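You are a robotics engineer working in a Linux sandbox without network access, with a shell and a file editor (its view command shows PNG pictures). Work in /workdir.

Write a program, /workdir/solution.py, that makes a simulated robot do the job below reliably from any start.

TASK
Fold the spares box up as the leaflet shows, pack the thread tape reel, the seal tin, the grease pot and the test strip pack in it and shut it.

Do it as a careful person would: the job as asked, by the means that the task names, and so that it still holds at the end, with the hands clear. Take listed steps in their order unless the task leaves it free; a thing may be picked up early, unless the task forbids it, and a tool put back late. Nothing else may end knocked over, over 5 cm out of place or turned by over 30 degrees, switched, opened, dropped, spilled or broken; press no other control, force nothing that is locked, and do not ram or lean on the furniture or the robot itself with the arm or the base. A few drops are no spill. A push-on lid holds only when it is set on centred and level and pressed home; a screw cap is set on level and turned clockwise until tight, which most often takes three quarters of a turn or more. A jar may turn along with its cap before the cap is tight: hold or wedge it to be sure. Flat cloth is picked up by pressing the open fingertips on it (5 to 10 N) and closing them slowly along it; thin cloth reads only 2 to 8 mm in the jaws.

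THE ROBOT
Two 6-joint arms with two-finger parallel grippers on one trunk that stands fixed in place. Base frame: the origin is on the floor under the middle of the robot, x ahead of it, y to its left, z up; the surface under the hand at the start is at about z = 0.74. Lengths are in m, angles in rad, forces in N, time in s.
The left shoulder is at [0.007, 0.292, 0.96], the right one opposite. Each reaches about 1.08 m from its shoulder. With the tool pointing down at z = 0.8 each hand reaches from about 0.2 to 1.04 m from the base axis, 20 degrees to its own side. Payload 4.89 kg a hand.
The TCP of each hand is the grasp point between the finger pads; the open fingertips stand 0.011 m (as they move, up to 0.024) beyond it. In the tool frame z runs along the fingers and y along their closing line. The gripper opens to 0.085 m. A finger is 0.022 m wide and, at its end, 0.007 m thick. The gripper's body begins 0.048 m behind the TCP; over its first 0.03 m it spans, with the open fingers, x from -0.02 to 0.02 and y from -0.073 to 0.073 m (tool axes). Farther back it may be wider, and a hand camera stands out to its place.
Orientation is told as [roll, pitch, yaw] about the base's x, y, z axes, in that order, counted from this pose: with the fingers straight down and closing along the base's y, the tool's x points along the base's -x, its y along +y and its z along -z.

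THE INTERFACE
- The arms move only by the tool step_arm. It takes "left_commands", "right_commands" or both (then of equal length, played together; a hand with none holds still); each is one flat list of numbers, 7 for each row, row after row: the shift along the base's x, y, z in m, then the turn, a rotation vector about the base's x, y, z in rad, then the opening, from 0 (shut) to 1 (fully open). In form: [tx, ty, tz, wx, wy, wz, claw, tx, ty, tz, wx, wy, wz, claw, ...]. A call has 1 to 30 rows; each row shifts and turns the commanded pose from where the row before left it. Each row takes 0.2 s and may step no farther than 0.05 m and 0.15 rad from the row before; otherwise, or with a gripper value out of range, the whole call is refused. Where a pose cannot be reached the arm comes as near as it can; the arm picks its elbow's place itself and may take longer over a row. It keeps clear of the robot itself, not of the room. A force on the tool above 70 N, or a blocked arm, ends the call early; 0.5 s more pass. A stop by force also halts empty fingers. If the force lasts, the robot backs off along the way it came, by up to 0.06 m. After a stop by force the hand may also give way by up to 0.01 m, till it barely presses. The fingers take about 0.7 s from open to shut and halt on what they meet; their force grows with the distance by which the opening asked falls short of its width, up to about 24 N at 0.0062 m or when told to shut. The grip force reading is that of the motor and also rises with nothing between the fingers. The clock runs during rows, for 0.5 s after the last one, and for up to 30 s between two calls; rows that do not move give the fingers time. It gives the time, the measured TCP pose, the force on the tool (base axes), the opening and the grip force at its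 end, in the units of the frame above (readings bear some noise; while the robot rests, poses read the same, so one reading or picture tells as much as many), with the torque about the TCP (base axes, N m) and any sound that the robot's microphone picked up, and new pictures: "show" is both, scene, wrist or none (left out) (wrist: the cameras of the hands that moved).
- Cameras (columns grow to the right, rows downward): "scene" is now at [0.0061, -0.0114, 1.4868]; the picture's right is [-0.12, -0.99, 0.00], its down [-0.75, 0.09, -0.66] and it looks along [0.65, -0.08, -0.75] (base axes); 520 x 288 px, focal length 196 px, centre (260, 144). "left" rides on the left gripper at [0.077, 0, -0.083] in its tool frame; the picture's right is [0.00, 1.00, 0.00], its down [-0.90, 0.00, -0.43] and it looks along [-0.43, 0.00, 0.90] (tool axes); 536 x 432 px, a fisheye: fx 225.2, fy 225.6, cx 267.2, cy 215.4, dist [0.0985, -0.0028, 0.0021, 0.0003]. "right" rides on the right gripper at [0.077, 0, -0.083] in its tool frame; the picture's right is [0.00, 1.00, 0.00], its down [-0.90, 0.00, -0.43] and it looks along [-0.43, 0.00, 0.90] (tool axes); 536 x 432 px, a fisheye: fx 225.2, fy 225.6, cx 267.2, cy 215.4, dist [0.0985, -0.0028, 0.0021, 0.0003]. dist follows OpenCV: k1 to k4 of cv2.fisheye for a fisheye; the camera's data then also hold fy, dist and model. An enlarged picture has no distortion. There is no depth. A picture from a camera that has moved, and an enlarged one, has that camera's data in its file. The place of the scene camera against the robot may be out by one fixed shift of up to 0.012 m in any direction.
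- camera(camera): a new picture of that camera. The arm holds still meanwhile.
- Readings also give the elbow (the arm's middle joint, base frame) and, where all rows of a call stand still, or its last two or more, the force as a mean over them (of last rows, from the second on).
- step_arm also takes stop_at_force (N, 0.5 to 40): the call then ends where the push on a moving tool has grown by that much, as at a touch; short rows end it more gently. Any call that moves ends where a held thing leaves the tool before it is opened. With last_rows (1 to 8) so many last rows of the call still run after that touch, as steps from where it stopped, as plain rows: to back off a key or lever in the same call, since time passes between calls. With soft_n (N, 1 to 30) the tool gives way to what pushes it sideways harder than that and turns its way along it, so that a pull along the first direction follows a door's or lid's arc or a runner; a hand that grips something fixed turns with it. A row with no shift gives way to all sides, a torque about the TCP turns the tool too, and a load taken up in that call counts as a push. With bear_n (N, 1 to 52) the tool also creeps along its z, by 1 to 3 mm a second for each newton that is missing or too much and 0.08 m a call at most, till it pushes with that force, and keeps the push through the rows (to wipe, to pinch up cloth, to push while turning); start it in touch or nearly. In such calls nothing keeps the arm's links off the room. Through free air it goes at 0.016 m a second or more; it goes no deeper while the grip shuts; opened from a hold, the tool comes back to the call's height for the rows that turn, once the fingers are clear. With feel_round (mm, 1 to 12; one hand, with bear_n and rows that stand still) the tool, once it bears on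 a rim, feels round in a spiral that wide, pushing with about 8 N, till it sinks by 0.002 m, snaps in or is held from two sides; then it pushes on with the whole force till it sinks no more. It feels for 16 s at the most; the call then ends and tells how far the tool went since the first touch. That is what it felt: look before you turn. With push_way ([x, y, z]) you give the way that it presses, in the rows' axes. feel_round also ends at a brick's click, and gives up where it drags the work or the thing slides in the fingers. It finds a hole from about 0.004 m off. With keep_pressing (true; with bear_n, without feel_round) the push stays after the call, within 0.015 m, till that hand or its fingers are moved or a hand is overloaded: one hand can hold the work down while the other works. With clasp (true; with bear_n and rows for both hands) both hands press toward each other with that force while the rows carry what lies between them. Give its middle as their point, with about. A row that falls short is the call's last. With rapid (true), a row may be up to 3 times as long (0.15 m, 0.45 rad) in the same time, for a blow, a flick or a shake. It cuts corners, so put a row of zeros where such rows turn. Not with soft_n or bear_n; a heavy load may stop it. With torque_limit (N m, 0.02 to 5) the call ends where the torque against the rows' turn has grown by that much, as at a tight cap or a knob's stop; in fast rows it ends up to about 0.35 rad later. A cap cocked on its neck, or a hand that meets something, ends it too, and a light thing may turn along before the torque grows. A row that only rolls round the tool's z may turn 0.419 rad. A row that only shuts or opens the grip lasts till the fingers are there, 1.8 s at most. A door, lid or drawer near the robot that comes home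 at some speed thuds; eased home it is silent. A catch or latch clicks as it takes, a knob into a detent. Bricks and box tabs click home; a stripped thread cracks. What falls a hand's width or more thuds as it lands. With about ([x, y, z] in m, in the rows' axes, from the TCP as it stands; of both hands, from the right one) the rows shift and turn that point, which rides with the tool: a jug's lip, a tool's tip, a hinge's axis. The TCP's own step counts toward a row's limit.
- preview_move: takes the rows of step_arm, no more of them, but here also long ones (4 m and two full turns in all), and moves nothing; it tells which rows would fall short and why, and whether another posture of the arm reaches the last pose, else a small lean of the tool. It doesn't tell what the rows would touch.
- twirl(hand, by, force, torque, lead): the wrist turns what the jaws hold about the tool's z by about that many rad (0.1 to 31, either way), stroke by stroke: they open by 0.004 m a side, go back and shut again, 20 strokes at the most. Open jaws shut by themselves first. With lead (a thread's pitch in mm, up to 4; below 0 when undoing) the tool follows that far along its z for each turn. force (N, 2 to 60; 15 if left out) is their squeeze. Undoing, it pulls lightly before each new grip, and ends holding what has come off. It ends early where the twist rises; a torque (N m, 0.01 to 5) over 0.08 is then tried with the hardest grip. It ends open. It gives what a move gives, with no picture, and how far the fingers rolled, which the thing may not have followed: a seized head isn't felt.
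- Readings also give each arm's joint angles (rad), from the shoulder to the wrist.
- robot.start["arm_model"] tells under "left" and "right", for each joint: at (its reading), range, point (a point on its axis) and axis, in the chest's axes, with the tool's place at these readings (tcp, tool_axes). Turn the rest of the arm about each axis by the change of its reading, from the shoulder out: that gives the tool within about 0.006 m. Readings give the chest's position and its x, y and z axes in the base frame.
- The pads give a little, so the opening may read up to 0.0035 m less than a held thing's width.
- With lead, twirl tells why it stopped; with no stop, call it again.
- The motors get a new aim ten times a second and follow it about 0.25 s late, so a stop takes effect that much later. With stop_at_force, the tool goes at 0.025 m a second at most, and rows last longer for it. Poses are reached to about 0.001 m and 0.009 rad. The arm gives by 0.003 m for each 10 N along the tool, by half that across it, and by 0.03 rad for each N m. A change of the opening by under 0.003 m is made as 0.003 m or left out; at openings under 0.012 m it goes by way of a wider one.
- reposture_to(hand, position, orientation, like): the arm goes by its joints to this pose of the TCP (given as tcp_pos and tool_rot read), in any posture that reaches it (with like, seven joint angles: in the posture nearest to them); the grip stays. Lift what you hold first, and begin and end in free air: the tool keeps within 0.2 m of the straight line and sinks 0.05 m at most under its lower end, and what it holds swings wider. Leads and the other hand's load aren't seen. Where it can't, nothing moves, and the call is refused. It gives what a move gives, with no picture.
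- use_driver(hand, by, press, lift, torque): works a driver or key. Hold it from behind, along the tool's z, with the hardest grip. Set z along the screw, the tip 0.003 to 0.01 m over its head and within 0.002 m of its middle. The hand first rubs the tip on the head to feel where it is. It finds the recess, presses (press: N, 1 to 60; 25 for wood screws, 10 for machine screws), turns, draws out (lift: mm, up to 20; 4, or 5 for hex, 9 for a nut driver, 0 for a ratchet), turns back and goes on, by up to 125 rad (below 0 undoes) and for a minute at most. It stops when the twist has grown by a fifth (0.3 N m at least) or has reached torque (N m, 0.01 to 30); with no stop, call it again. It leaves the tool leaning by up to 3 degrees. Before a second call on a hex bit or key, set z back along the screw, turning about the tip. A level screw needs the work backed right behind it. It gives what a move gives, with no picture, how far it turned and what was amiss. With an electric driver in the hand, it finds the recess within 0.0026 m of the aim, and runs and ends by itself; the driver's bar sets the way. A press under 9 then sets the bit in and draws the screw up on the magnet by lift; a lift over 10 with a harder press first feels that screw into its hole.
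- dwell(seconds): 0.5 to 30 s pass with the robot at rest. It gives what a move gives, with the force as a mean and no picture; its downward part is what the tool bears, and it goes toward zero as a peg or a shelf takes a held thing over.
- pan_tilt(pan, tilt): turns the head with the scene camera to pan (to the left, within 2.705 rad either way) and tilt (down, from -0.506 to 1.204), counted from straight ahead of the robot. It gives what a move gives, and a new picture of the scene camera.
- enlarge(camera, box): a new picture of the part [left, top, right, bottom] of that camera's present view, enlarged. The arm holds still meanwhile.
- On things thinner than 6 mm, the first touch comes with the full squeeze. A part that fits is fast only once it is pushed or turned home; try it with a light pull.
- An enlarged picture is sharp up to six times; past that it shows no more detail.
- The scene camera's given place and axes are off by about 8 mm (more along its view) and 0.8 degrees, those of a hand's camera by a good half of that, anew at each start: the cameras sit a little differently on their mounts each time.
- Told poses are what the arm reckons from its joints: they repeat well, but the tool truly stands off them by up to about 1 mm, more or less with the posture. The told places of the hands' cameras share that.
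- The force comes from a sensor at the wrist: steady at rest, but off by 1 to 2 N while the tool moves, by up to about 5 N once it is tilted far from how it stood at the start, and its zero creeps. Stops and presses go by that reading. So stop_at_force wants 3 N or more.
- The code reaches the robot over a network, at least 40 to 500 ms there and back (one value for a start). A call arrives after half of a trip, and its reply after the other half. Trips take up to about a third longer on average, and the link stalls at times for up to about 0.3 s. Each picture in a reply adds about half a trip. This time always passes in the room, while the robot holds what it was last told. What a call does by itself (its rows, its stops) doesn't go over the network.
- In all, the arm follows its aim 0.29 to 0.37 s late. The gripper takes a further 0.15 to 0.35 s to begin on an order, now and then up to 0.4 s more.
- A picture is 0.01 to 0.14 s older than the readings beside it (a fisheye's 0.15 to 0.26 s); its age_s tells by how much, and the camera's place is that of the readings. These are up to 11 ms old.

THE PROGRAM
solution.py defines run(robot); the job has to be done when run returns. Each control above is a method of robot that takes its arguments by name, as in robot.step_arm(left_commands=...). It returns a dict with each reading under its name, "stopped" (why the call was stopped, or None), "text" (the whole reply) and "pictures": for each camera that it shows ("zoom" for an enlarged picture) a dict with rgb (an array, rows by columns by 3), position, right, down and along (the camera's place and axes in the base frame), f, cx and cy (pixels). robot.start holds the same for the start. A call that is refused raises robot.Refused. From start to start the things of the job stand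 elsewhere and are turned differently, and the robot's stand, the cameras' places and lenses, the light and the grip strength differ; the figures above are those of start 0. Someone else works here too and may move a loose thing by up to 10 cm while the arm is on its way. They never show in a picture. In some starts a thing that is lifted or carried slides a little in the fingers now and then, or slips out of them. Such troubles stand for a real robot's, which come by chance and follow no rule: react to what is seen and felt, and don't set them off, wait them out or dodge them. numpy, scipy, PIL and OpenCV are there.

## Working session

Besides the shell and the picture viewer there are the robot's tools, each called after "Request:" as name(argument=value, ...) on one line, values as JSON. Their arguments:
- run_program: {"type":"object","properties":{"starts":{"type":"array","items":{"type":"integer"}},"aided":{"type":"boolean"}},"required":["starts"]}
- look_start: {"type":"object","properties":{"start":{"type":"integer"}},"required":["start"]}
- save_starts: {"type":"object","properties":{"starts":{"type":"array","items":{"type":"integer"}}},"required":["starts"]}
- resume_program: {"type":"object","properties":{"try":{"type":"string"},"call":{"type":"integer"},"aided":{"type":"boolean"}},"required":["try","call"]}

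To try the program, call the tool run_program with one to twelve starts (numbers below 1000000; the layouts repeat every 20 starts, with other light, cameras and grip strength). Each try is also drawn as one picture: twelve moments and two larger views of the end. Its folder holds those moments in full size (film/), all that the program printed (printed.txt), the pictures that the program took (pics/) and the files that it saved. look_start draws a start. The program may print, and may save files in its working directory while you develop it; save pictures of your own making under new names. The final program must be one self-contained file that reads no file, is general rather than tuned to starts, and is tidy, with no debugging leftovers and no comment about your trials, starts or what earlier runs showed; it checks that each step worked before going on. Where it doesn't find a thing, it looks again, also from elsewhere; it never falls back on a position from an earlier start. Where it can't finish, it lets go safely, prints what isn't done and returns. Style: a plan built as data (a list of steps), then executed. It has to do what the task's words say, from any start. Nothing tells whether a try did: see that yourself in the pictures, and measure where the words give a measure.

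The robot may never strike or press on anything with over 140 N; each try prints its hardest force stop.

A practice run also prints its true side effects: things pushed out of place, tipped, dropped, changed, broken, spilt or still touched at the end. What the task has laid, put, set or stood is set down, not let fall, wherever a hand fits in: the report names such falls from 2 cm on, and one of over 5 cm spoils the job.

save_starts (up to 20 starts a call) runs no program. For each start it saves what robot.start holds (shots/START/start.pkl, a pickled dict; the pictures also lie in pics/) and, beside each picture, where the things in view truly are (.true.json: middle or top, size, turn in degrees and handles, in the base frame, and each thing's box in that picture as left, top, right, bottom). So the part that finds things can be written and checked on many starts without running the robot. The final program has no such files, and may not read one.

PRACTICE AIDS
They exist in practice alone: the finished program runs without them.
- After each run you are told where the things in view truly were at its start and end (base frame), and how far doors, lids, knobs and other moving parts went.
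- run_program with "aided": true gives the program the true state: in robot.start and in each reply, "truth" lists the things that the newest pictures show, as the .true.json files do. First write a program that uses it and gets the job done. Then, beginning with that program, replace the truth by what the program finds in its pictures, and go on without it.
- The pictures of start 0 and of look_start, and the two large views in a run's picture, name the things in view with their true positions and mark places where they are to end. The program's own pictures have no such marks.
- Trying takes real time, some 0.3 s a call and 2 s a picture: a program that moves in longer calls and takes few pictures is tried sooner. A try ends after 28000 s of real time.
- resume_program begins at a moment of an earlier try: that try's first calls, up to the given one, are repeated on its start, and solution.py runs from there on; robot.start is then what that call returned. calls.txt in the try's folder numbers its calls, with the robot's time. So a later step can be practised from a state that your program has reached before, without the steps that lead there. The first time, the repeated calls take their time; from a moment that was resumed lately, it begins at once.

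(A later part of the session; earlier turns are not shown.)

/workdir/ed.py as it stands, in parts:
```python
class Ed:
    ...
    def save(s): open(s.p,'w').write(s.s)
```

Request:
run_program(starts=[1010,1011,1012,1013,1014,1015,1016,1017,1018,1019])

```text
start 1010: the program ran to its end; ended at 676 s after 412 calls; force stops 0; side effects: none; picture: runs/066_start1010/film.png
truly, at the start (base frame, m): spares box middle [0.501, 0.083, 0.741], turned -59.0 degrees; thread tape reel middle [0.645, -0.332, 0.752], turned 97.0 degrees; spares box inside top [0.503, 0.084, 0.743], turned -59.0 degrees; seal tin middle [0.634, -0.238, 0.753], turned 97.0 degrees; grease pot middle [0.546, -0.344, 0.753], turned 97.0 degrees; test strip pack middle [0.53, -0.25, 0.752], turned 97.0 degrees; spares box right back ear middle [0.636, 0.041, 0.741], turned to 0.0 degrees (shut 90.0, open 0.0); spares box right side middle [0.555, -0.008, 0.741], turned to -0.0 degrees (shut 90.0, open 0.0); spares box right lid wing middle [0.711, 0.097, 0.741], turned to 0.0 degrees (shut 90.0, open 0.0); spares box back wall middle [0.583, 0.132, 0.741], turned to -0.0 degrees (shut 90.0, open 0.0); spares box lid middle [0.661, 0.177, 0.741], turned to 0.0 degrees (shut 90.0, open 0.0); spares box right front ear middle [0.471, -0.057, 0.741], turned to -0.0 degrees (shut 90.0, open 0.0); spares box left back ear middle [0.529, 0.222, 0.741], turned to 0.0 degrees (shut 90.0, open 0.0); spares box lid flap middle [0.734, 0.221, 0.741], turned to 0.0 degrees (shut 90.0, open 0.0); spares box front wall middle [0.419, 0.034, 0.741], turned to -0.0 degrees (shut 90.0, open 0.0); goods tray middle [0.57, -0.291, 0.745], turned 97.0 degrees
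truly, at the end (base frame, m): spares box wall top middle [0.598, 0.043, 0.788], turned to 93.0 degrees (shut 90.0, open 0.0); spares box front wall middle [0.598, 0.039, 0.765], turned to 89.4 degrees (shut 90.0, open 0.0); spares box inner wall middle [0.598, 0.047, 0.765], turned to 86.1 degrees (shut 90.0, open 0.0); spares box lid flap middle [0.597, 0.051, 0.765], turned to 85.4 degrees (shut 90.0, open 0.0); spares box left front ear middle [0.545, 0.042, 0.765], turned to 89.6 degrees (shut 90.0, open 0.0); spares box lid middle [0.596, 0.118, 0.786], turned to 94.3 degrees (shut 90.0, open 0.0); spares box left side middle [0.515, 0.11, 0.765], turned to 90.0 degrees (shut 90.0, open 0.0); spares box left lid wing middle [0.521, 0.115, 0.769], turned to 94.2 degrees (shut 90.0, open 0.0); spares box right side middle [0.678, 0.113, 0.765], turned to 89.7 degrees (shut 90.0, open 0.0); spares box right lid wing middle [0.672, 0.117, 0.769], turned to 95.1 degrees (shut 90.0, open 0.0); goods tray middle [0.57, -0.291, 0.745], turned 97.0 degrees; red tea towel middle [0.786, 0.525, 0.762], its own corners [[0.827, 0.507, 0.741], [0.881, 0.438, 0.784], [0.726, 0.501, 0.741], [0.787, 0.642, 0.741]], 21% lying open; spares box back wall middle [0.595, 0.184, 0.765], turned to 87.6 degrees (shut 90.0, open 0.0); box leaflet middle [0.983, 0.05, 0.873], turned -96.0 degrees
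truly, parts that move: spares box right back ear turns from 90 (shut) to 0 (open) degrees: 0 at the start, -22 to 160 on the way, 90.9 at the end; spares box right side turns from 90 (shut) to 0 (open) degrees: -0 at the start, -0 to 144 on the way, 89.7 at the end; spares box right lid wing turns from 90 (shut) to 0 (open) degrees: 0 at the start, 0 to 162.3 on the way, 95.1 at the end; spares box back wall turns from 90 (shut) to 0 (open) degrees: -0 at the start, -0.3 to 90.7 on the way, 87.6 at the end; spares box lid turns from 90 (shut) to 0 (open) degrees: 0 at the start, -0.3 to 94.3 on the way, 94.3 at the end; spares box right front ear turns from 90 (shut) to 0 (open) degrees: -0 at the start, -22 to 141.1 on the way, 89.6 at the end; spares box left back ear turns from 90 (shut) to 0 (open) degrees: 0 at the start, -23 to 163.2 on the way, 91 at the end; spares box lid flap turns from 90 (shut) to 0 (open) degrees: 0 at the start, 0 to 113.8 on the way, 85.4 at the end
The box is folded, packed and shut.

start 1011: the program ran to its end; ended at 616 s after 409 calls; force stops 0; side effects: none; picture: runs/066_start1011/film.png
truly, at the start (base frame, m): spares box middle [0.684, -0.013, 0.741], turned -23.0 degrees; thread tape reel middle [0.749, -0.403, 0.752], turned 20.0 degrees; spares box inside top [0.684, -0.011, 0.743], turned -23.0 degrees; seal tin middle [0.839, -0.37, 0.753], turned 20.0 degrees; grease pot middle [0.715, -0.309, 0.753], turned 20.0 degrees; test strip pack middle [0.803, -0.272, 0.752], turned 20.0 degrees; spares box left back ear middle [0.624, 0.115, 0.741], turned to 0.0 degrees (shut 90.0, open 0.0); spares box left side middle [0.587, 0.028, 0.741], turned to -0.0 degrees (shut 90.0, open 0.0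); spares box left lid wing middle [0.67, 0.197, 0.741], turned to 0.0 degrees (shut 90.0, open 0.0); spares box left front ear middle [0.549, -0.061, 0.741], turned to -0.0 degrees (shut 90.0, open 0.0); spares box back wall middle [0.721, 0.075, 0.741], turned to -0.0 degrees (shut 90.0, open 0.0); spares box lid middle [0.756, 0.157, 0.741], turned to 0.0 degrees (shut 90.0, open 0.0); spares box front wall middle [0.646, -0.101, 0.741], turned to -0.0 degrees (shut 90.0, open 0.0); spares box wall top middle [0.636, -0.125, 0.741], turned to -0.0 degrees (shut 90.0, open 0.0); spares box inner wall middle [0.625, -0.15, 0.741], turned to 0.0 degrees (shut 90.0, open 0.0); spares box lid flap middle [0.79, 0.236, 0.741], turned to 0.0 degrees (shut 90.0, open 0.0)
truly, at the end (base frame, m): spares box middle [0.63, 0.046, 0.741], turned 0.0 degrees; spares box wall top middle [0.63, -0.022, 0.788], turned to 92.8 degrees (shut 90.0, open 0.0); spares box front wall middle [0.63, -0.026, 0.765], turned to 89.4 degrees (shut 90.0, open 0.0); spares box inner wall middle [0.63, -0.018, 0.765], turned to 86.3 degrees (shut 90.0, open 0.0); spares box lid flap middle [0.63, -0.014, 0.764], turned to 85.2 degrees (shut 90.0, open 0.0); spares box lid middle [0.63, 0.053, 0.786], turned to 94.5 degrees (shut 90.0, open 0.0); spares box right side middle [0.712, 0.046, 0.765], turned to 89.7 degrees (shut 90.0, open 0.0); spares box left side middle [0.549, 0.047, 0.765], turned to 90.0 degrees (shut 90.0, open 0.0); spares box left lid wing middle [0.555, 0.051, 0.768], turned to 96.6 degrees (shut 90.0, open 0.0); goods tray middle [0.773, -0.32, 0.745], turned 20.0 degrees; spares box back wall middle [0.631, 0.119, 0.765], turned to 87.8 degrees (shut 90.0, open 0.0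); spares box left back ear middle [0.576, 0.114, 0.765], turned to 92.0 degrees (shut 90.0, open 0.0); red tea towel middle [0.886, 0.525, 0.762], its own corners [[0.927, 0.507, 0.741], [0.981, 0.438, 0.784], [0.826, 0.501, 0.741], [0.887, 0.642, 0.741]], 21% lying open
truly, parts that move: spares box left back ear turns from 90 (shut) to 0 (open) degrees: 0 at the start, -27.9 to 160.6 on the way, 92 at the end; spares box left side turns from 90 (shut) to 0 (open) degrees: -0 at the start, -0 to 146.5 on the way, 90 at the end; spares box left lid wing turns from 90 (shut) to 0 (open) degrees: 0 at the start, 0 to 165.2 on the way, 96.6 at the end; spares box left front ear turns from 90 (shut) to 0 (open) degrees: -0 at the start, -27.9 to 142.7 on the way, 89.6 at the end; spares box back wall turns from 90 (shut) to 0 (open) degrees: -0 at the start, -0.3 to 90.7 on the way, 87.8 at the end; spares box lid turns from 90 (shut) to 0 (open) degrees: 0 at the start, -0.5 to 94.5 on the way, 94.5 at the end; spares box front wall turns from 90 (shut) to 0 (open) degrees: -0 at the start, -0 to 90.6 on the way, 89.4 at the end; spares box wall top turns from 90 (shut) to 0 (open) degrees: -0 at the start, -0 to 95 on the way, 92.8 at the end
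The box is folded, packed and shut.

start 1012: the program ran to its end; ended at 762 s after 470 calls; force stops 0; side effects: none; picture: runs/066_start1012/film.png
truly, at the start (base frame, m): spares box middle [0.653, 0.01, 0.741], turned -98.0 degrees; thread tape reel middle [0.713, -0.425, 0.752], turned 39.0 degrees; spares box inside top [0.655, 0.01, 0.743], turned -98.0 degrees; seal tin middle [0.787, -0.365, 0.753], turned 39.0 degrees; grease pot middle [0.65, -0.347, 0.753], turned 39.0 degrees; test strip pack middle [0.721, -0.283, 0.752], turned 39.0 degrees; spares box front wall middle [0.559, 0.023, 0.741], turned to -0.0 degrees (shut 90.0, open 0.0); spares box wall top middle [0.532, 0.026, 0.741], turned to -0.0 degrees (shut 90.0, open 0.0); spares box inner wall middle [0.506, 0.03, 0.741], turned to 0.0 degrees (shut 90.0, open 0.0); spares box left front ear middle [0.57, 0.127, 0.741], turned to -0.0 degrees (shut 90.0, open 0.0); spares box left side middle [0.667, 0.115, 0.741], turned to -0.0 degrees (shut 90.0, open 0.0); spares box right front ear middle [0.543, -0.081, 0.741], turned to -0.0 degrees (shut 90.0, open 0.0); spares box right side middle [0.639, -0.094, 0.741], turned to -0.0 degrees (shut 90.0, open 0.0); spares box back wall middle [0.747, -0.002, 0.741], turned to -0.0 degrees (shut 90.0, open 0.0); spares box left back ear middle [0.761, 0.102, 0.741], turned to 0.0 degrees (shut 90.0, open 0.0); spares box right back ear middle [0.733, -0.106, 0.741], turned to 0.0 degrees (shut 90.0, open 0.0)
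truly, at the end (base frame, m): spares box middle [0.612, 0.044, 0.741], turned -4.0 degrees; spares box wall top middle [0.608, -0.024, 0.789], turned to 89.3 degrees (shut 90.0, open 0.0); spares box front wall middle [0.608, -0.028, 0.765], turned to 89.4 degrees (shut 90.0, open 0.0); spares box inner wall middle [0.608, -0.021, 0.765], turned to 89.8 degrees (shut 90.0, open 0.0); spares box lid flap middle [0.609, -0.016, 0.765], turned to 85.4 degrees (shut 90.0, open 0.0); spares box left front ear middle [0.556, -0.021, 0.765], turned to 89.6 degrees (shut 90.0, open 0.0); spares box lid middle [0.613, 0.051, 0.786], turned to 94.3 degrees (shut 90.0, open 0.0); spares box left side middle [0.531, 0.049, 0.765], turned to 90.2 degrees (shut 90.0, open 0.0); spares box left lid wing middle [0.538, 0.053, 0.769], turned to 95.8 degrees (shut 90.0, open 0.0); spares box right side middle [0.694, 0.039, 0.765], turned to 89.6 degrees (shut 90.0, open 0.0); spares box right lid wing middle [0.689, 0.044, 0.769], turned to 90.5 degrees (shut 90.0, open 0.0); goods tray middle [0.708, -0.339, 0.745], turned 39.0 degrees; spares box back wall middle [0.617, 0.116, 0.765], turned to 87.5 degrees (shut 90.0, open 0.0); red tea towel middle [0.886, 0.526, 0.762], its own corners [[0.926, 0.508, 0.741], [0.981, 0.439, 0.784], [0.826, 0.501, 0.741], [0.886, 0.643, 0.741]], 21% lying open
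truly, parts that move: spares box front wall turns from 90 (shut) to 0 (open) degrees: -0 at the start, -0.1 to 90.6 on the way, 89.4 at the end; spares box wall top turns from 90 (shut) to 0 (open) degrees: -0 at the start, -0 to 91.1 on the way, 89.3 at the end; spares box inner wall turns from 90 (shut) to 0 (open) degrees: 0 at the start, 0 to 124.3 on the way, 89.8 at the end; spares box left front ear turns from 90 (shut) to 0 (open) degrees: -0 at the start, -27.9 to 142.6 on the way, 89.6 at the end; spares box left side turns from 90 (shut) to 0 (open) degrees: -0 at the start, -0 to 146.6 on the way, 90.2 at the end; spares box right front ear turns from 90 (shut) to 0 (open) degrees: -0 at the start, -14.4 to 140.6 on the way, 89.6 at the end; spares box right side turns from 90 (shut) to 0 (open) degrees: -0 at the start, -0 to 141.4 on the way, 89.6 at the end; spares box back wall turns from 90 (shut) to 0 (open) degrees: -0 at the start, -0.7 to 90.7 on the way, 87.5 at the end
fold the far side: the card's edge slipped off the fingers
fold the far wing: the card's edge slipped off the fingers
The box is folded, packed and shut.

start 1013: the program ran to its end; ended at 678 s after 424 calls; force stops 0; side effects: none; picture: runs/066_start1013/film.png
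truly, at the start (base frame, m): spares box middle [0.657, -0.073, 0.741], turned -43.0 degrees; thread tape reel middle [0.704, -0.326, 0.752], turned -134.0 degrees; spares box inside top [0.659, -0.071, 0.743], turned -43.0 degrees; seal tin middle [0.638, -0.394, 0.753], turned -134.0 degrees; grease pot middle [0.776, -0.396, 0.753], turned -134.0 degrees; test strip pack middle [0.713, -0.467, 0.752], turned -134.0 degrees; spares box left side middle [0.58, -0.002, 0.741], turned to 0.0 degrees (shut 90.0, open 0.0); spares box left front ear middle [0.514, -0.074, 0.741], turned to -0.0 degrees (shut 90.0, open 0.0); spares box left back ear middle [0.644, 0.068, 0.741], turned to 0.0 degrees (shut 90.0, open 0.0); spares box front wall middle [0.593, -0.143, 0.741], turned to -0.0 degrees (shut 90.0, open 0.0); spares box back wall middle [0.722, -0.003, 0.741], turned to -0.0 degrees (shut 90.0, open 0.0); spares box wall top middle [0.575, -0.163, 0.741], turned to -0.0 degrees (shut 90.0, open 0.0); goods tray middle [0.719, -0.411, 0.745], turned -134.0 degrees; spares box inner wall middle [0.557, -0.182, 0.741], turned to 0.0 degrees (shut 90.0, open 0.0); spares box left lid wing middle [0.715, 0.13, 0.741], turned to 0.0 degrees (shut 90.0, open 0.0); spares box right side middle [0.735, -0.144, 0.741], turned to -0.0 degrees (shut 90.0, open 0.0)
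truly, at the end (base frame, m): spares box middle [0.679, 0.009, 0.741], turned 0.0 degrees; spares box wall top middle [0.679, -0.059, 0.788], turned to 92.9 degrees (shut 90.0, open 0.0); spares box front wall middle [0.679, -0.063, 0.765], turned to 89.4 degrees (shut 90.0, open 0.0); spares box inner wall middle [0.679, -0.056, 0.765], turned to 86.3 degrees (shut 90.0, open 0.0); spares box lid flap middle [0.679, -0.051, 0.765], turned to 85.4 degrees (shut 90.0, open 0.0); spares box lid middle [0.679, 0.016, 0.786], turned to 94.3 degrees (shut 90.0, open 0.0); spares box left lid wing middle [0.604, 0.014, 0.769], turned to 97.9 degrees (shut 90.0, open 0.0); spares box left side middle [0.598, 0.01, 0.765], turned to 91.0 degrees (shut 90.0, open 0.0); spares box right side middle [0.761, 0.009, 0.765], turned to 89.7 degrees (shut 90.0, open 0.0); goods tray middle [0.719, -0.411, 0.745], turned -134.0 degrees; spares box back wall middle [0.679, 0.082, 0.765], turned to 87.6 degrees (shut 90.0, open 0.0); red tea towel middle [0.936, 0.426, 0.762], its own corners [[0.976, 0.408, 0.741], [1.031, 0.339, 0.784], [0.876, 0.401, 0.741], [0.936, 0.543, 0.741]], 21% lying open
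truly, parts that move: spares box left side turns from 90 (shut) to 0 (open) degrees: 0 at the start, 0 to 146.6 on the way, 91 at the end; spares box left front ear turns from 90 (shut) to 0 (open) degrees: -0 at the start, -27.9 to 141.5 on the way, 89.6 at the end; spares box left back ear turns from 90 (shut) to 0 (open) degrees: 0 at the start, -27.9 to 160.4 on the way, 91.3 at the end; spares box front wall turns from 90 (shut) to 0 (open) degrees: -0 at the start, -0 to 90.6 on the way, 89.4 at the end; spares box back wall turns from 90 (shut) to 0 (open) degrees: -0 at the start, -0.2 to 90.8 on the way, 87.6 at the end; spares box wall top turns from 90 (shut) to 0 (open) degrees: -0 at the start, -0 to 94.9 on the way, 92.9 at the end; spares box inner wall turns from 90 (shut) to 0 (open) degrees: 0 at the start, 0 to 124.6 on the way, 86.3 at the end; spares box left lid wing turns from 90 (shut) to 0 (open) degrees: 0 at the start, 0 to 167.1 on the way, 97.9 at the end
The box is folded, packed and shut.

start 1014: the program ran to its end; ended at 677 s after 411 calls; force stops 0; side effects: none; picture: runs/066_start1014/film.png
truly, at the start (base frame, m): spares box middle [0.516, 0.036, 0.741], turned -43.0 degrees; thread tape reel middle [0.61, -0.39, 0.752], turned 59.0 degrees; spares box inside top [0.517, 0.037, 0.743], turned -43.0 degrees; seal tin middle [0.658, -0.308, 0.753], turned 59.0 degrees; grease pot middle [0.524, -0.338, 0.753], turned 59.0 degrees; test strip pack middle [0.568, -0.254, 0.752], turned 59.0 degrees; spares box back wall middle [0.581, 0.106, 0.741], turned to -0.0 degrees (shut 90.0, open 0.0); spares box lid middle [0.642, 0.172, 0.741], turned to 0.0 degrees (shut 90.0, open 0.0); spares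 box right back ear middle [0.658, 0.034, 0.741], turned to 0.0 degrees (shut 90.0, open 0.0); spares box right lid wing middle [0.714, 0.109, 0.741], turned to 0.0 degrees (shut 90.0, open 0.0); spares box left back ear middle [0.504, 0.177, 0.741], turned to 0.0 degrees (shut 90.0, open 0.0); spares box left lid wing middle [0.575, 0.238, 0.741], turned to 0.0 degrees (shut 90.0, open 0.0); spares box right side middle [0.593, -0.036, 0.741], turned to -0.0 degrees (shut 90.0, open 0.0); spares box lid flap middle [0.7, 0.234, 0.741], turned to 0.0 degrees (shut 90.0, open 0.0); spares box left side middle [0.439, 0.107, 0.741], turned to -0.0 degrees (shut 90.0, open 0.0); goods tray middle [0.575, -0.311, 0.745], turned 59.0 degrees
truly, at the end (base frame, m): spares box middle [0.541, 0.089, 0.741], turned -4.0 degrees; spares box wall top middle [0.536, 0.021, 0.788], turned to 93.2 degrees (shut 90.0, open 0.0); spares box front wall middle [0.536, 0.017, 0.765], turned to 89.4 degrees (shut 90.0, open 0.0); spares box inner wall middle [0.537, 0.024, 0.765], turned to 85.9 degrees (shut 90.0, open 0.0); spares box lid flap middle [0.537, 0.029, 0.766], turned to 85.9 degrees (shut 90.0, open 0.0); spares box left front ear middle [0.484, 0.024, 0.765], turned to 89.6 degrees (shut 90.0, open 0.0); spares box lid middle [0.541, 0.096, 0.787], turned to 93.7 degrees (shut 90.0, open 0.0); spares box right lid wing middle [0.616, 0.089, 0.769], turned to 94.9 degrees (shut 90.0, open 0.0); spares box left lid wing middle [0.466, 0.098, 0.769], turned to 96.7 degrees (shut 90.0, open 0.0); spares box right side middle [0.622, 0.084, 0.765], turned to 89.7 degrees (shut 90.0, open 0.0); spares box left side middle [0.459, 0.094, 0.765], turned to 90.2 degrees (shut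 90.0, open 0.0); goods tray middle [0.575, -0.311, 0.745], turned 59.0 degrees; red tea towel middle [0.736, 0.526, 0.762], its own corners [[0.776, 0.508, 0.741], [0.831, 0.439, 0.784], [0.676, 0.501, 0.741], [0.736, 0.643, 0.741]], 21% lying open; spares box back wall middle [0.545, 0.161, 0.765], turned to 87.6 degrees (shut 90.0, open 0.0); box leaflet middle [0.961, -0.03, 0.873], turned -89.0 degrees
truly, parts that move: spares box back wall turns from 90 (shut) to 0 (open) degrees: -0 at the start, -0.8 to 90.7 on the way, 87.6 at the end; spares box lid turns from 90 (shut) to 0 (open) degrees: 0 at the start, -0.4 to 93.7 on the way, 93.7 at the end; spares box right back ear turns from 90 (shut) to 0 (open) degrees: 0 at the start, -20.3 to 159.3 on the way, 90.9 at the end; spares box right lid wing turns from 90 (shut) to 0 (open) degrees: 0 at the start, 0 to 162.1 on the way, 94.9 at the end; spares box left back ear turns from 90 (shut) to 0 (open) degrees: 0 at the start, -23.9 to 162.5 on the way, 91.2 at the end; spares box left lid wing turns from 90 (shut) to 0 (open) degrees: 0 at the start, 0 to 165.2 on the way, 96.7 at the end; spares box right side turns from 90 (shut) to 0 (open) degrees: -0 at the start, -0 to 143.4 on the way, 89.7 at the end; spares box lid flap turns from 90 (shut) to 0 (open) degrees: 0 at the start, 0 to 122.9 on the way, 85.9 at the end
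The box is folded, packed and shut.

start 1015: the program ran to its end; ended at 732 s after 406 calls; force stops 0; side effects: none; picture: runs/066_start1015/film.png
truly, at the start (base frame, m): spares box middle [0.62, 0.108, 0.741], turned 7.0 degrees; thread tape reel middle [0.555, -0.369, 0.752], turned -25.0 degrees; spares box inside top [0.62, 0.11, 0.743], turned 7.0 degrees; seal tin middle [0.641, -0.41, 0.753], turned -25.0 degrees; grease pot middle [0.598, -0.279, 0.753], turned -25.0 degrees; test strip pack middle [0.686, -0.315, 0.752], turned -25.0 degrees; spares box left side middle [0.516, 0.095, 0.741], turned to -0.0 degrees (shut 90.0, open 0.0); spares box left back ear middle [0.504, 0.189, 0.741], turned to 0.0 degrees (shut 90.0, open 0.0); spares box back wall middle [0.609, 0.203, 0.741], turned to -0.0 degrees (shut 90.0, open 0.0); spares box left front ear middle [0.528, -0.001, 0.741], turned to -0.0 degrees (shut 90.0, open 0.0); goods tray middle [0.63, -0.327, 0.745], turned -25.0 degrees; spares box front wall middle [0.632, 0.014, 0.741], turned to -0.0 degrees (shut 90.0, open 0.0); spares box left lid wing middle [0.503, 0.283, 0.741], turned to 0.0 degrees (shut 90.0, open 0.0); spares box wall top middle [0.636, -0.013, 0.741], turned to -0.0 degrees (shut 90.0, open 0.0); spares box lid middle [0.597, 0.292, 0.741], turned to 0.0 degrees (shut 90.0, open 0.0); spares box right side middle [0.725, 0.122, 0.741], turned to -0.0 degrees (shut 90.0, open 0.0)
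truly, at the end (base frame, m): spares box middle [0.603, 0.056, 0.741], turned 0.0 degrees; spares box wall top middle [0.603, -0.013, 0.788], turned to 93.0 degrees (shut 90.0, open 0.0); spares box front wall middle [0.603, -0.016, 0.765], turned to 89.4 degrees (shut 90.0, open 0.0); spares box inner wall middle [0.603, -0.009, 0.765], turned to 86.2 degrees (shut 90.0, open 0.0); spares box lid flap middle [0.603, -0.005, 0.766], turned to 85.8 degrees (shut 90.0, open 0.0); spares box left front ear middle [0.55, -0.013, 0.765], turned to 89.6 degrees (shut 90.0, open 0.0); spares box lid middle [0.603, 0.062, 0.787], turned to 93.9 degrees (shut 90.0, open 0.0); goods tray middle [0.63, -0.327, 0.745], turned -25.0 degrees; spares box left lid wing middle [0.528, 0.06, 0.769], turned to 96.5 degrees (shut 90.0, open 0.0); spares box left side middle [0.522, 0.056, 0.765], turned to 90.2 degrees (shut 90.0, open 0.0); spares box right side middle [0.685, 0.055, 0.765], turned to 89.7 degrees (shut 90.0, open 0.0); spares box back wall middle [0.603, 0.128, 0.765], turned to 87.6 degrees (shut 90.0, open 0.0); red tea towel middle [0.836, 0.526, 0.762], its own corners [[0.876, 0.508, 0.741], [0.931, 0.439, 0.784], [0.776, 0.501, 0.741], [0.836, 0.643, 0.741]], 21% lying open
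truly, parts that move: spares box left side turns from 90 (shut) to 0 (open) degrees: -0 at the start, -0 to 145.9 on the way, 90.2 at the end; spares box left back ear turns from 90 (shut) to 0 (open) degrees: 0 at the start, -27.2 to 161 on the way, 91.4 at the end; spares box back wall turns from 90 (shut) to 0 (open) degrees: -0 at the start, -0.3 to 91 on the way, 87.6 at the end; spares box left front ear turns from 90 (shut) to 0 (open) degrees: -0 at the start, -27.2 to 140.5 on the way, 89.6 at the end; spares box front wall turns from 90 (shut) to 0 (open) degrees: -0 at the start, -0 to 90.6 on the way, 89.4 at the end; spares box left lid wing turns from 90 (shut) to 0 (open) degrees: 0 at the start, 0 to 164.4 on the way, 96.5 at the end; spares box wall top turns from 90 (shut) to 0 (open) degrees: -0 at the start, -0 to 94.9 on the way, 93 at the end; spares box lid turns from 90 (shut) to 0 (open) degrees: 0 at the start, -0.5 to 93.9 on the way, 93.9 at the end
The box is folded, packed and shut.

start 1016: the program ran to its end; ended at 793 s after 405 calls; force stops 0; side effects: none; picture: runs/066_start1016/film.png
truly, at the start (base frame, m): spares box middle [0.762, 0.096, 0.741], turned 20.0 degrees; thread tape reel middle [0.648, -0.197, 0.752], turned -132.0 degrees; spares box inside top [0.761, 0.098, 0.743], turned 20.0 degrees; seal tin middle [0.585, -0.268, 0.753], turned -132.0 degrees; grease pot middle [0.723, -0.264, 0.753], turned -132.0 degrees; test strip pack middle [0.663, -0.338, 0.752], turned -132.0 degrees; goods tray middle [0.667, -0.281, 0.745], turned -132.0 degrees; spares box left back ear middle [0.631, 0.149, 0.741], turned to 0.0 degrees (shut 90.0, open 0.0); spares box left side middle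 [0.663, 0.06, 0.741], turned to -0.0 degrees (shut 90.0, open 0.0); spares box left lid wing middle [0.608, 0.24, 0.741], turned to 0.0 degrees (shut 90.0, open 0.0); spares box back wall middle [0.729, 0.185, 0.741], turned to -0.0 degrees (shut 90.0, open 0.0); spares box left front ear middle [0.697, -0.032, 0.741], turned to -0.0 degrees (shut 90.0, open 0.0); spares box lid middle [0.698, 0.27, 0.741], turned to 0.0 degrees (shut 90.0, open 0.0); spares box front wall middle [0.795, 0.007, 0.741], turned to -0.0 degrees (shut 90.0, open 0.0); spares box wall top middle [0.804, -0.019, 0.741], turned to -0.0 degrees (shut 90.0, open 0.0); spares box lid flap middle [0.668, 0.35, 0.741], turned to 0.0 degrees (shut 90.0, open 0.0)
truly, at the end (base frame, m): spares box middle [0.615, 0.12, 0.741], turned -1.0 degrees; spares box wall top middle [0.613, 0.052, 0.788], turned to 92.8 degrees (shut 90.0, open 0.0); spares box front wall middle [0.613, 0.048, 0.765], turned to 89.4 degrees (shut 90.0, open 0.0); spares box inner wall middle [0.613, 0.055, 0.765], turned to 86.3 degrees (shut 90.0, open 0.0); spares box lid flap middle [0.614, 0.06, 0.764], turned to 85.1 degrees (shut 90.0, open 0.0); spares box left front ear middle [0.561, 0.053, 0.765], turned to 89.6 degrees (shut 90.0, open 0.0); spares box lid middle [0.615, 0.127, 0.786], turned to 94.6 degrees (shut 90.0, open 0.0); spares box left side middle [0.533, 0.122, 0.765], turned to 90.0 degrees (shut 90.0, open 0.0); spares box left lid wing middle [0.54, 0.126, 0.768], turned to 96.1 degrees (shut 90.0, open 0.0); spares box right side middle [0.696, 0.119, 0.765], turned to 89.7 degrees (shut 90.0, open 0.0); spares box right lid wing middle [0.69, 0.124, 0.768], turned to 94.0 degrees (shut 90.0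, open 0.0); goods tray middle [0.667, -0.281, 0.745], turned -132.0 degrees; spares box back wall middle [0.616, 0.193, 0.765], turned to 87.6 degrees (shut 90.0, open 0.0); red tea towel middle [0.886, 0.525, 0.762], its own corners [[0.927, 0.507, 0.741], [0.981, 0.438, 0.784], [0.826, 0.501, 0.741], [0.887, 0.642, 0.741]], 21% lying open
truly, parts that move: spares box left back ear turns from 90 (shut) to 0 (open) degrees: 0 at the start, -27.9 to 163.1 on the way, 90.8 at the end; spares box left side turns from 90 (shut) to 0 (open) degrees: -0 at the start, -0 to 146.3 on the way, 90 at the end; spares box left lid wing turns from 90 (shut) to 0 (open) degrees: 0 at the start, 0 to 163.5 on the way, 96.1 at the end; spares box back wall turns from 90 (shut) to 0 (open) degrees: -0 at the start, -0.7 to 91 on the way, 87.6 at the end; spares box left front ear turns from 90 (shut) to 0 (open) degrees: -0 at the start, -27.9 to 144.4 on the way, 89.6 at the end; spares box lid turns from 90 (shut) to 0 (open) degrees: 0 at the start, -0.5 to 94.6 on the way, 94.6 at the end; spares box front wall turns from 90 (shut) to 0 (open) degrees: -0 at the start, -0 to 90.7 on the way, 89.4 at the end; spares box wall top turns from 90 (shut) to 0 (open) degrees: -0 at the start, -0 to 95.1 on the way, 92.8 at the end
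The box is folded, packed and shut.

start 1017: the program ran to its end; ended at 720 s after 423 calls; force stops 0; side effects: none; picture: runs/066_start1017/film.png
truly, at the start (base frame, m): spares box middle [0.785, -0.015, 0.741], turned 41.0 degrees; thread tape reel middle [0.715, -0.282, 0.752], turned -135.0 degrees; spares box inside top [0.783, -0.014, 0.743], turned 41.0 degrees; seal tin middle [0.648, -0.349, 0.753], turned -135.0 degrees; grease pot middle [0.786, -0.353, 0.753], turned -135.0 degrees; test strip pack middle [0.722, -0.423, 0.752], turned -135.0 degrees; spares box left lid wing middle [0.59, 0.067, 0.741], turned to 0.0 degrees (shut 90.0, open 0.0); spares box lid middle [0.664, 0.126, 0.741], turned to 0.0 degrees (shut 90.0, open 0.0); spares box left back ear middle [0.643, -0.011, 0.741], turned to 0.0 degrees (shut 90.0, open 0.0); spares box lid flap middle [0.609, 0.191, 0.741], turned to 0.0 degrees (shut 90.0, open 0.0); spares box back wall middle [0.723, 0.057, 0.741], turned to -0.0 degrees (shut 90.0, open 0.0); spares box right lid wing middle [0.734, 0.19, 0.741], turned to 0.0 degrees (shut 90.0, open 0.0); spares box left side middle [0.705, -0.083, 0.741], turned to -0.0 degrees (shut 90.0, open 0.0); spares box right back ear middle [0.803, 0.125, 0.741], turned to 0.0 degrees (shut 90.0, open 0.0); goods tray middle [0.729, -0.367, 0.745], turned -135.0 degrees; spares box right side middle [0.864, 0.053, 0.741], turned to -0.0 degrees (shut 90.0, open 0.0)
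truly, at the end (base frame, m): spares box middle [0.694, 0.032, 0.741], turned 6.0 degrees; spares box wall top middle [0.701, -0.036, 0.788], turned to 92.5 degrees (shut 90.0, open 0.0); spares box front wall middle [0.701, -0.039, 0.765], turned to 89.4 degrees (shut 90.0, open 0.0); spares box inner wall middle [0.7, -0.032, 0.765], turned to 86.7 degrees (shut 90.0, open 0.0); spares box lid flap middle [0.7, -0.028, 0.765], turned to 85.3 degrees (shut 90.0, open 0.0); spares box lid middle [0.693, 0.039, 0.786], turned to 94.4 degrees (shut 90.0, open 0.0); spares box left lid wing middle [0.619, 0.029, 0.769], turned to 97.6 degrees (shut 90.0, open 0.0); spares box left side middle [0.613, 0.024, 0.765], turned to 89.9 degrees (shut 90.0, open 0.0); spares box right side middle [0.775, 0.041, 0.765], turned to 89.6 degrees (shut 90.0, open 0.0); goods tray middle [0.729, -0.367, 0.745], turned -135.0 degrees; spares box back wall middle [0.686, 0.105, 0.765], turned to 87.6 degrees (shut 90.0, open 0.0); red tea towel middle [0.936, 0.525, 0.762], its own corners [[0.977, 0.507, 0.741], [1.031, 0.438, 0.784], [0.876, 0.501, 0.741], [0.937, 0.642, 0.741]], 21% lying open
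truly, parts that move: spares box left lid wing turns from 90 (shut) to 0 (open) degrees: 0 at the start, 0 to 166.5 on the way, 97.6 at the end; spares box lid turns from 90 (shut) to 0 (open) degrees: 0 at the start, -0.4 to 94.4 on the way, 94.4 at the end; spares box left back ear turns from 90 (shut) to 0 (open) degrees: 0 at the start, -25.7 to 160.9 on the way, 90.8 at the end; spares box lid flap turns from 90 (shut) to 0 (open) degrees: 0 at the start, 0 to 114.3 on the way, 85.3 at the end; spares box back wall turns from 90 (shut) to 0 (open) degrees: -0 at the start, -0.2 to 90.7 on the way, 87.6 at the end; spares box right lid wing turns from 90 (shut) to 0 (open) degrees: 0 at the start, 0 to 162.3 on the way, 95.1 at the end; spares box left side turns from 90 (shut) to 0 (open) degrees: -0 at the start, -0 to 145.4 on the way, 89.9 at the end; spares box right back ear turns from 90 (shut) to 0 (open) degrees: 0 at the start, -14.2 to 161.5 on the way, 90.9 at the end
The box is folded, packed and shut.

start 1018: the program ran to its end; ended at 740 s after 413 calls; force stops 0; side effects: none; picture: runs/066_start1018/film.png
truly, at the start (base frame, m): spares box middle [0.698, -0.012, 0.741], turned -66.0 degrees; thread tape reel middle [0.744, -0.412, 0.752], turned 67.0 degrees; spares box inside top [0.7, -0.011, 0.743], turned -66.0 degrees; seal tin middle [0.781, -0.325, 0.753], turned 67.0 degrees; grease pot middle [0.652, -0.373, 0.753], turned 67.0 degrees; test strip pack middle [0.685, -0.284, 0.752], turned 67.0 degrees; spares box left front ear middle [0.567, 0.045, 0.741], turned to -0.0 degrees (shut 90.0, open 0.0); spares box wall top middle [0.586, -0.061, 0.741], turned to -0.0 degrees (shut 90.0, open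 0.0); spares box front wall middle [0.611, -0.05, 0.741], turned to -0.0 degrees (shut 90.0, open 0.0); spares box inner wall middle [0.562, -0.072, 0.741], turned to 0.0 degrees (shut 90.0, open 0.0); spares box left side middle [0.656, 0.084, 0.741], turned to -0.0 degrees (shut 90.0, open 0.0); goods tray middle [0.699, -0.339, 0.745], turned 67.0 degrees; spares box right front ear middle [0.651, -0.147, 0.741], turned to -0.0 degrees (shut 90.0, open 0.0); spares box left back ear middle [0.743, 0.122, 0.741], turned to 0.0 degrees (shut 90.0, open 0.0); spares box back wall middle [0.786, 0.026, 0.741], turned to -0.0 degrees (shut 90.0, open 0.0); spares box right side middle [0.741, -0.108, 0.741], turned to -0.0 degrees (shut 90.0, open 0.0)
truly, at the end (base frame, m): spares box middle [0.63, 0.039, 0.741], turned 1.0 degrees; spares box wall top middle [0.632, -0.03, 0.788], turned to 93.2 degrees (shut 90.0, open 0.0); spares box front wall middle [0.632, -0.033, 0.765], turned to 89.4 degrees (shut 90.0, open 0.0); spares box inner wall middle [0.632, -0.026, 0.765], turned to 85.9 degrees (shut 90.0, open 0.0); spares box lid flap middle [0.632, -0.021, 0.765], turned to 85.3 degrees (shut 90.0, open 0.0); spares box lid middle [0.63, 0.046, 0.786], turned to 94.4 degrees (shut 90.0, open 0.0); goods tray middle [0.699, -0.339, 0.745], turned 67.0 degrees; spares box right side middle [0.712, 0.041, 0.765], turned to 89.7 degrees (shut 90.0, open 0.0); spares box right lid wing middle [0.705, 0.045, 0.768], turned to 95.4 degrees (shut 90.0, open 0.0); spares box left lid wing middle [0.555, 0.042, 0.768], turned to 96.3 degrees (shut 90.0, open 0.0); spares box left side middle [0.548, 0.037, 0.765], turned to 89.8 degrees (shut 90.0, open 0.0); spares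 box back wall middle [0.628, 0.111, 0.765], turned to 87.6 degrees (shut 90.0, open 0.0); red tea towel middle [0.886, 0.526, 0.762], its own corners [[0.926, 0.508, 0.741], [0.981, 0.439, 0.784], [0.826, 0.501, 0.741], [0.886, 0.643, 0.741]], 21% lying open
truly, parts that move: spares box left front ear turns from 90 (shut) to 0 (open) degrees: -0 at the start, -26.1 to 142.8 on the way, 89.6 at the end; spares box wall top turns from 90 (shut) to 0 (open) degrees: -0 at the start, -0 to 94.9 on the way, 93.2 at the end; spares box front wall turns from 90 (shut) to 0 (open) degrees: -0 at the start, -0 to 90.6 on the way, 89.4 at the end; spares box inner wall turns from 90 (shut) to 0 (open) degrees: 0 at the start, 0 to 123.6 on the way, 85.9 at the end; spares box left side turns from 90 (shut) to 0 (open) degrees: -0 at the start, -0 to 145.5 on the way, 89.8 at the end; spares box right front ear turns from 90 (shut) to 0 (open) degrees: -0 at the start, -20.8 to 138.2 on the way, 89.6 at the end; spares box left back ear turns from 90 (shut) to 0 (open) degrees: 0 at the start, -26.1 to 163.2 on the way, 91.2 at the end; spares box back wall turns from 90 (shut) to 0 (open) degrees: -0 at the start, -0.6 to 90.8 on the way, 87.6 at the end
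The box is folded, packed and shut.

start 1019: the program ran to its end; ended at 707 s after 423 calls; force stops 0; side effects: none; picture: runs/066_start1019/film.png
truly, at the start (base frame, m): spares box middle [0.613, 0.031, 0.741], turned -111.0 degrees; thread tape reel middle [0.694, -0.401, 0.752], turned 28.0 degrees; spares box inside top [0.614, 0.031, 0.743], turned -111.0 degrees; seal tin middle [0.778, -0.357, 0.753], turned 28.0 degrees; grease pot middle [0.648, -0.312, 0.753], turned 28.0 degrees; test strip pack middle [0.73, -0.264, 0.752], turned 28.0 degrees; spares box front wall middle [0.524, 0.066, 0.741], turned to -0.0 degrees (shut 90.0, open 0.0); spares box wall top middle [0.499, 0.075, 0.741], turned to -0.0 degrees (shut 90.0, open 0.0); spares box inner wall middle [0.474, 0.085, 0.741], turned to 0.0 degrees (shut 90.0, open 0.0); spares box left front ear middle [0.56, 0.164, 0.741], turned to -0.0 degrees (shut 90.0, open 0.0); spares box left side middle [0.651, 0.129, 0.741], turned to -0.0 degrees (shut 90.0, open 0.0); spares box right front ear middle [0.484, -0.031, 0.741], turned to -0.0 degrees (shut 90.0, open 0.0); spares box right side middle [0.575, -0.067, 0.741], turned to -0.0 degrees (shut 90.0, open 0.0); spares box back wall middle [0.702, -0.003, 0.741], turned to -0.0 degrees (shut 90.0, open 0.0); spares box left back ear middle [0.739, 0.095, 0.741], turned to 0.0 degrees (shut 90.0, open 0.0); spares box right back ear middle [0.663, -0.101, 0.741], turned to 0.0 degrees (shut 90.0, open 0.0)
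truly, at the end (base frame, m): spares box middle [0.592, 0.057, 0.741], turned -5.0 degrees; spares box wall top middle [0.587, -0.011, 0.788], turned to 93.4 degrees (shut 90.0, open 0.0); spares box front wall middle [0.586, -0.014, 0.765], turned to 89.4 degrees (shut 90.0, open 0.0); spares box inner wall middle [0.587, -0.007, 0.765], turned to 85.8 degrees (shut 90.0, open 0.0); spares box lid flap middle [0.587, -0.003, 0.766], turned to 85.6 degrees (shut 90.0, open 0.0); spares box left front ear middle [0.534, -0.007, 0.765], turned to 89.6 degrees (shut 90.0, open 0.0); spares box lid middle [0.593, 0.064, 0.787], turned to 94.1 degrees (shut 90.0, open 0.0); spares box left lid wing middle [0.517, 0.068, 0.769], turned to 96.3 degrees (shut 90.0, open 0.0); spares box left side middle [0.511, 0.064, 0.765], turned to 89.9 degrees (shut 90.0, open 0.0); spares box right side middle [0.673, 0.051, 0.765], turned to 89.7 degrees (shut 90.0, open 0.0); goods tray middle [0.706, -0.316, 0.745], turned 28.0 degrees; spares box back wall middle [0.598, 0.13, 0.765], turned to 87.5 degrees (shut 90.0, open 0.0); red tea towel middle [0.836, 0.476, 0.762], its own corners [[0.876, 0.458, 0.741], [0.931, 0.389, 0.784], [0.776, 0.451, 0.741], [0.836, 0.593, 0.741]], 21% lying open
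truly, parts that move: spares box front wall turns from 90 (shut) to 0 (open) degrees: -0 at the start, -0 to 90.6 on the way, 89.4 at the end; spares box wall top turns from 90 (shut) to 0 (open) degrees: -0 at the start, -0 to 95.2 on the way, 93.4 at the end; spares box inner wall turns from 90 (shut) to 0 (open) degrees: 0 at the start, 0 to 123.9 on the way, 85.8 at the end; spares box left front ear turns from 90 (shut) to 0 (open) degrees: -0 at the start, -25 to 141.9 on the way, 89.6 at the end; spares box left side turns from 90 (shut) to 0 (open) degrees: -0 at the start, -0 to 145.1 on the way, 89.9 at the end; spares box right front ear turns from 90 (shut) to 0 (open) degrees: -0 at the start, -16.9 to 139.3 on the way, 89.6 at the end; spares box right side turns from 90 (shut) to 0 (open) degrees: -0 at the start, -0 to 142.2 on the way, 89.7 at the end; spares box back wall turns from 90 (shut) to 0 (open) degrees: -0 at the start, -0.7 to 90.7 on the way, 87.5 at the end
The box is folded, packed and shut.
```

```bash
cd /workdir; md5sum solution.py; cat mont.py pc.py; ls runs/066_start1010/pics | grep png | tail -16; tail -50 runs/066_start1010/calls.txt | cut -c1-70 | grep -v step_arm
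```

```text
25b092523fd2115d246c98ffb6961d46  solution.py
import sys
from PIL import Image
# usage: mont.py out cols scale files...
out,cols,sc=sys.argv[1],int(sys.argv[2]),float(sys.argv[3])
ims=[Image.open(f).convert('RGB') for f in sys.argv[4:]]
ims=[i.resize((int(i.width*sc),int(i.height*sc)),Image.LANCZOS) for i in ims]
w=max(i.width for i in ims);h=max(i.height for i in ims)
M=Image.new('RGB',(w*cols,h*((len(ims)+cols-1)//cols)))
for k,i in enumerate(ims): M.paste(i,(w*(k%cols),h*(k//cols)))
M.save(out)
"""pc.py RUNDIR call.. -> picture files of these camera calls"""
import sys,glob
def pics(d):
    calls=[int(l.split()[0]) for l in open(f'runs/{d}/calls.txt') if l.split()[-1] in('camera','enlarge')]
    files=[f for f in sorted(glob.glob(f'runs/{d}/pics/*.png')) if '/000_' not in f]
    return dict(zip(calls,files))
if __name__=='__main__': print(*[pics(sys.argv[1])[int(c)] for c in sys.argv[2:]])
423_right.png
425_right.png
427_right.png
428_zoom.png
430_right.png
432_right.png
434_zoom.png
435_left.png
436_right.png
441_zoom.png
442_left.png
443_right.png
456_zoom.png
457_left.png
458_right.png
459_zoom.png
367 591.7 s enlarge
368 592.0 s camera
369 592.3 s camera
371 597.4 s camera
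377 608.6 s camera
379 610.5 s camera
381 612.1 s camera
382 612.9 s enlarge
384 615.0 s camera
386 616.6 s camera
388 619.7 s enlarge
389 620.0 s camera
390 620.2 s camera
395 631.9 s enlarge
396 632.3 s camera
397 632.6 s camera
409 669.4 s enlarge
410 669.7 s camera
411 670.0 s camera
412 675.9 s enlarge
```

```bash
cd /workdir && cat > ver.py <<'EOF'
"""ver.py RUN -> v/RUN_check.png: last look into the box and last scene zoom of each start"""
import sys,glob
from PIL import Image,ImageDraw
ds=sorted(glob.glob(f'runs/{sys.argv[1]}_start*')); W,H,h=330,266,183; M=Image.new('RGB',(5*W,2*(H+h)))
for k,d in enumerate(ds):
    f=sorted(glob.glob(d+'/pics/*.png')); inside=[b for a,b in zip(f,f[1:]) if 'right' in b and 'left' not in a][-1]
    x,y=W*(k%5),(H+h)*(k//5); M.paste(Image.open(inside).convert('RGB').resize((W,H),Image.LANCZOS),(x,y)); M.paste(Image.open(f[-1]).convert('RGB').resize((W,h),Image.LANCZOS),(x,y+H)); ImageDraw.Draw(M).text((x+4,y+4),d[-4:],fill=(255,0,0))
M.save(f'v/{sys.argv[1]}_check.png')
EOF
python3 ver.py 066
```

```text
(no output)
```

View /workdir/v/066_check.png

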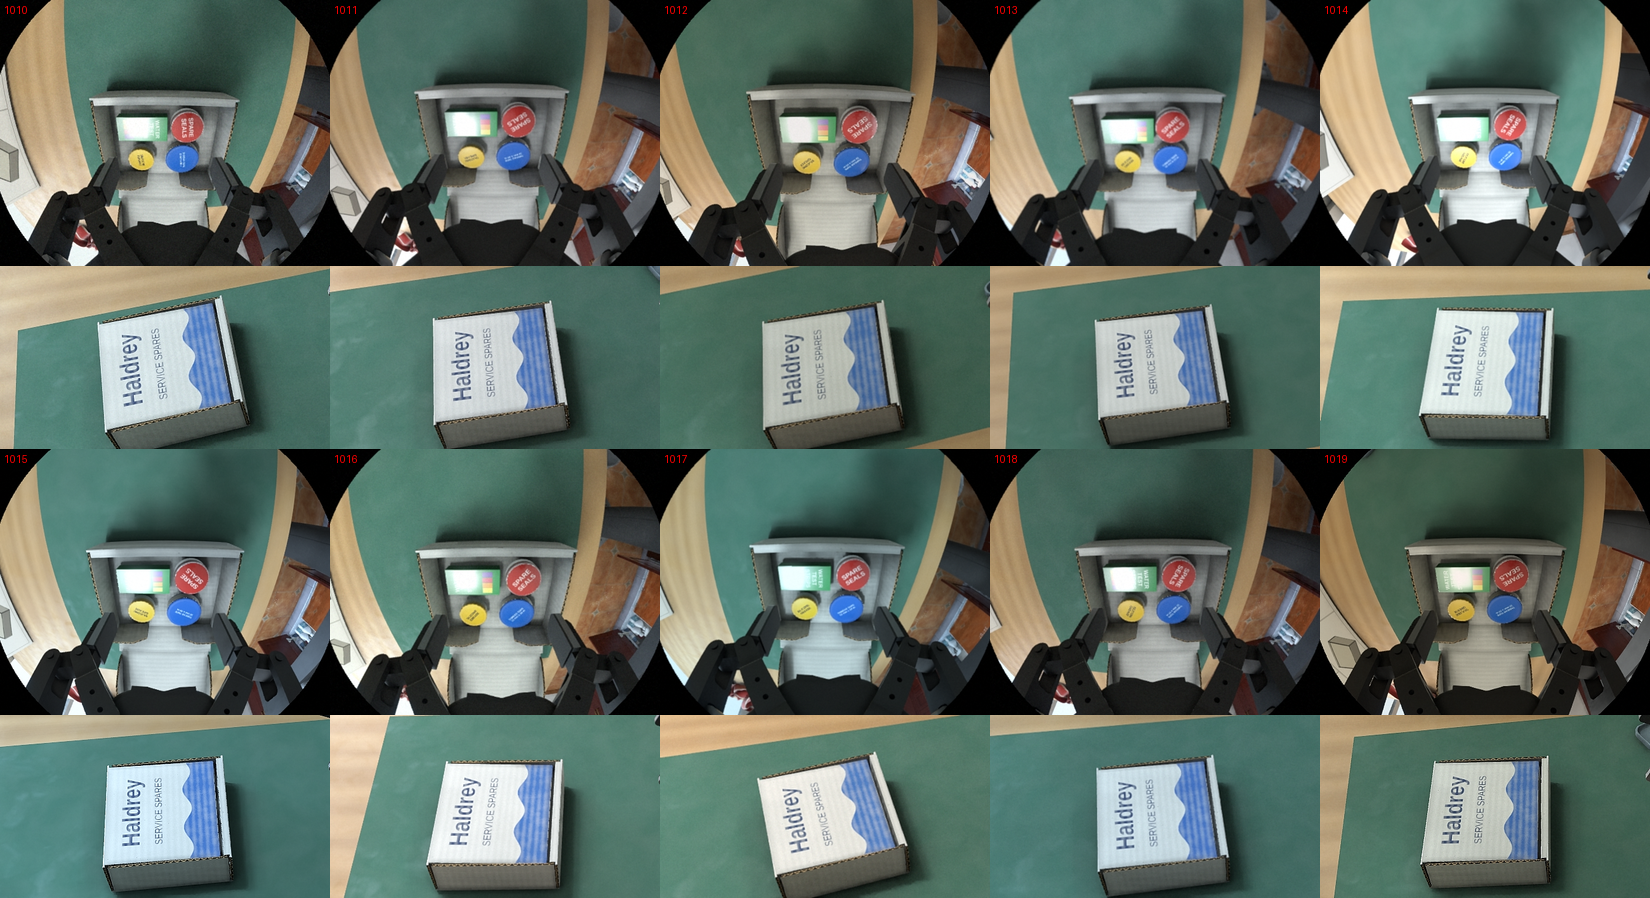

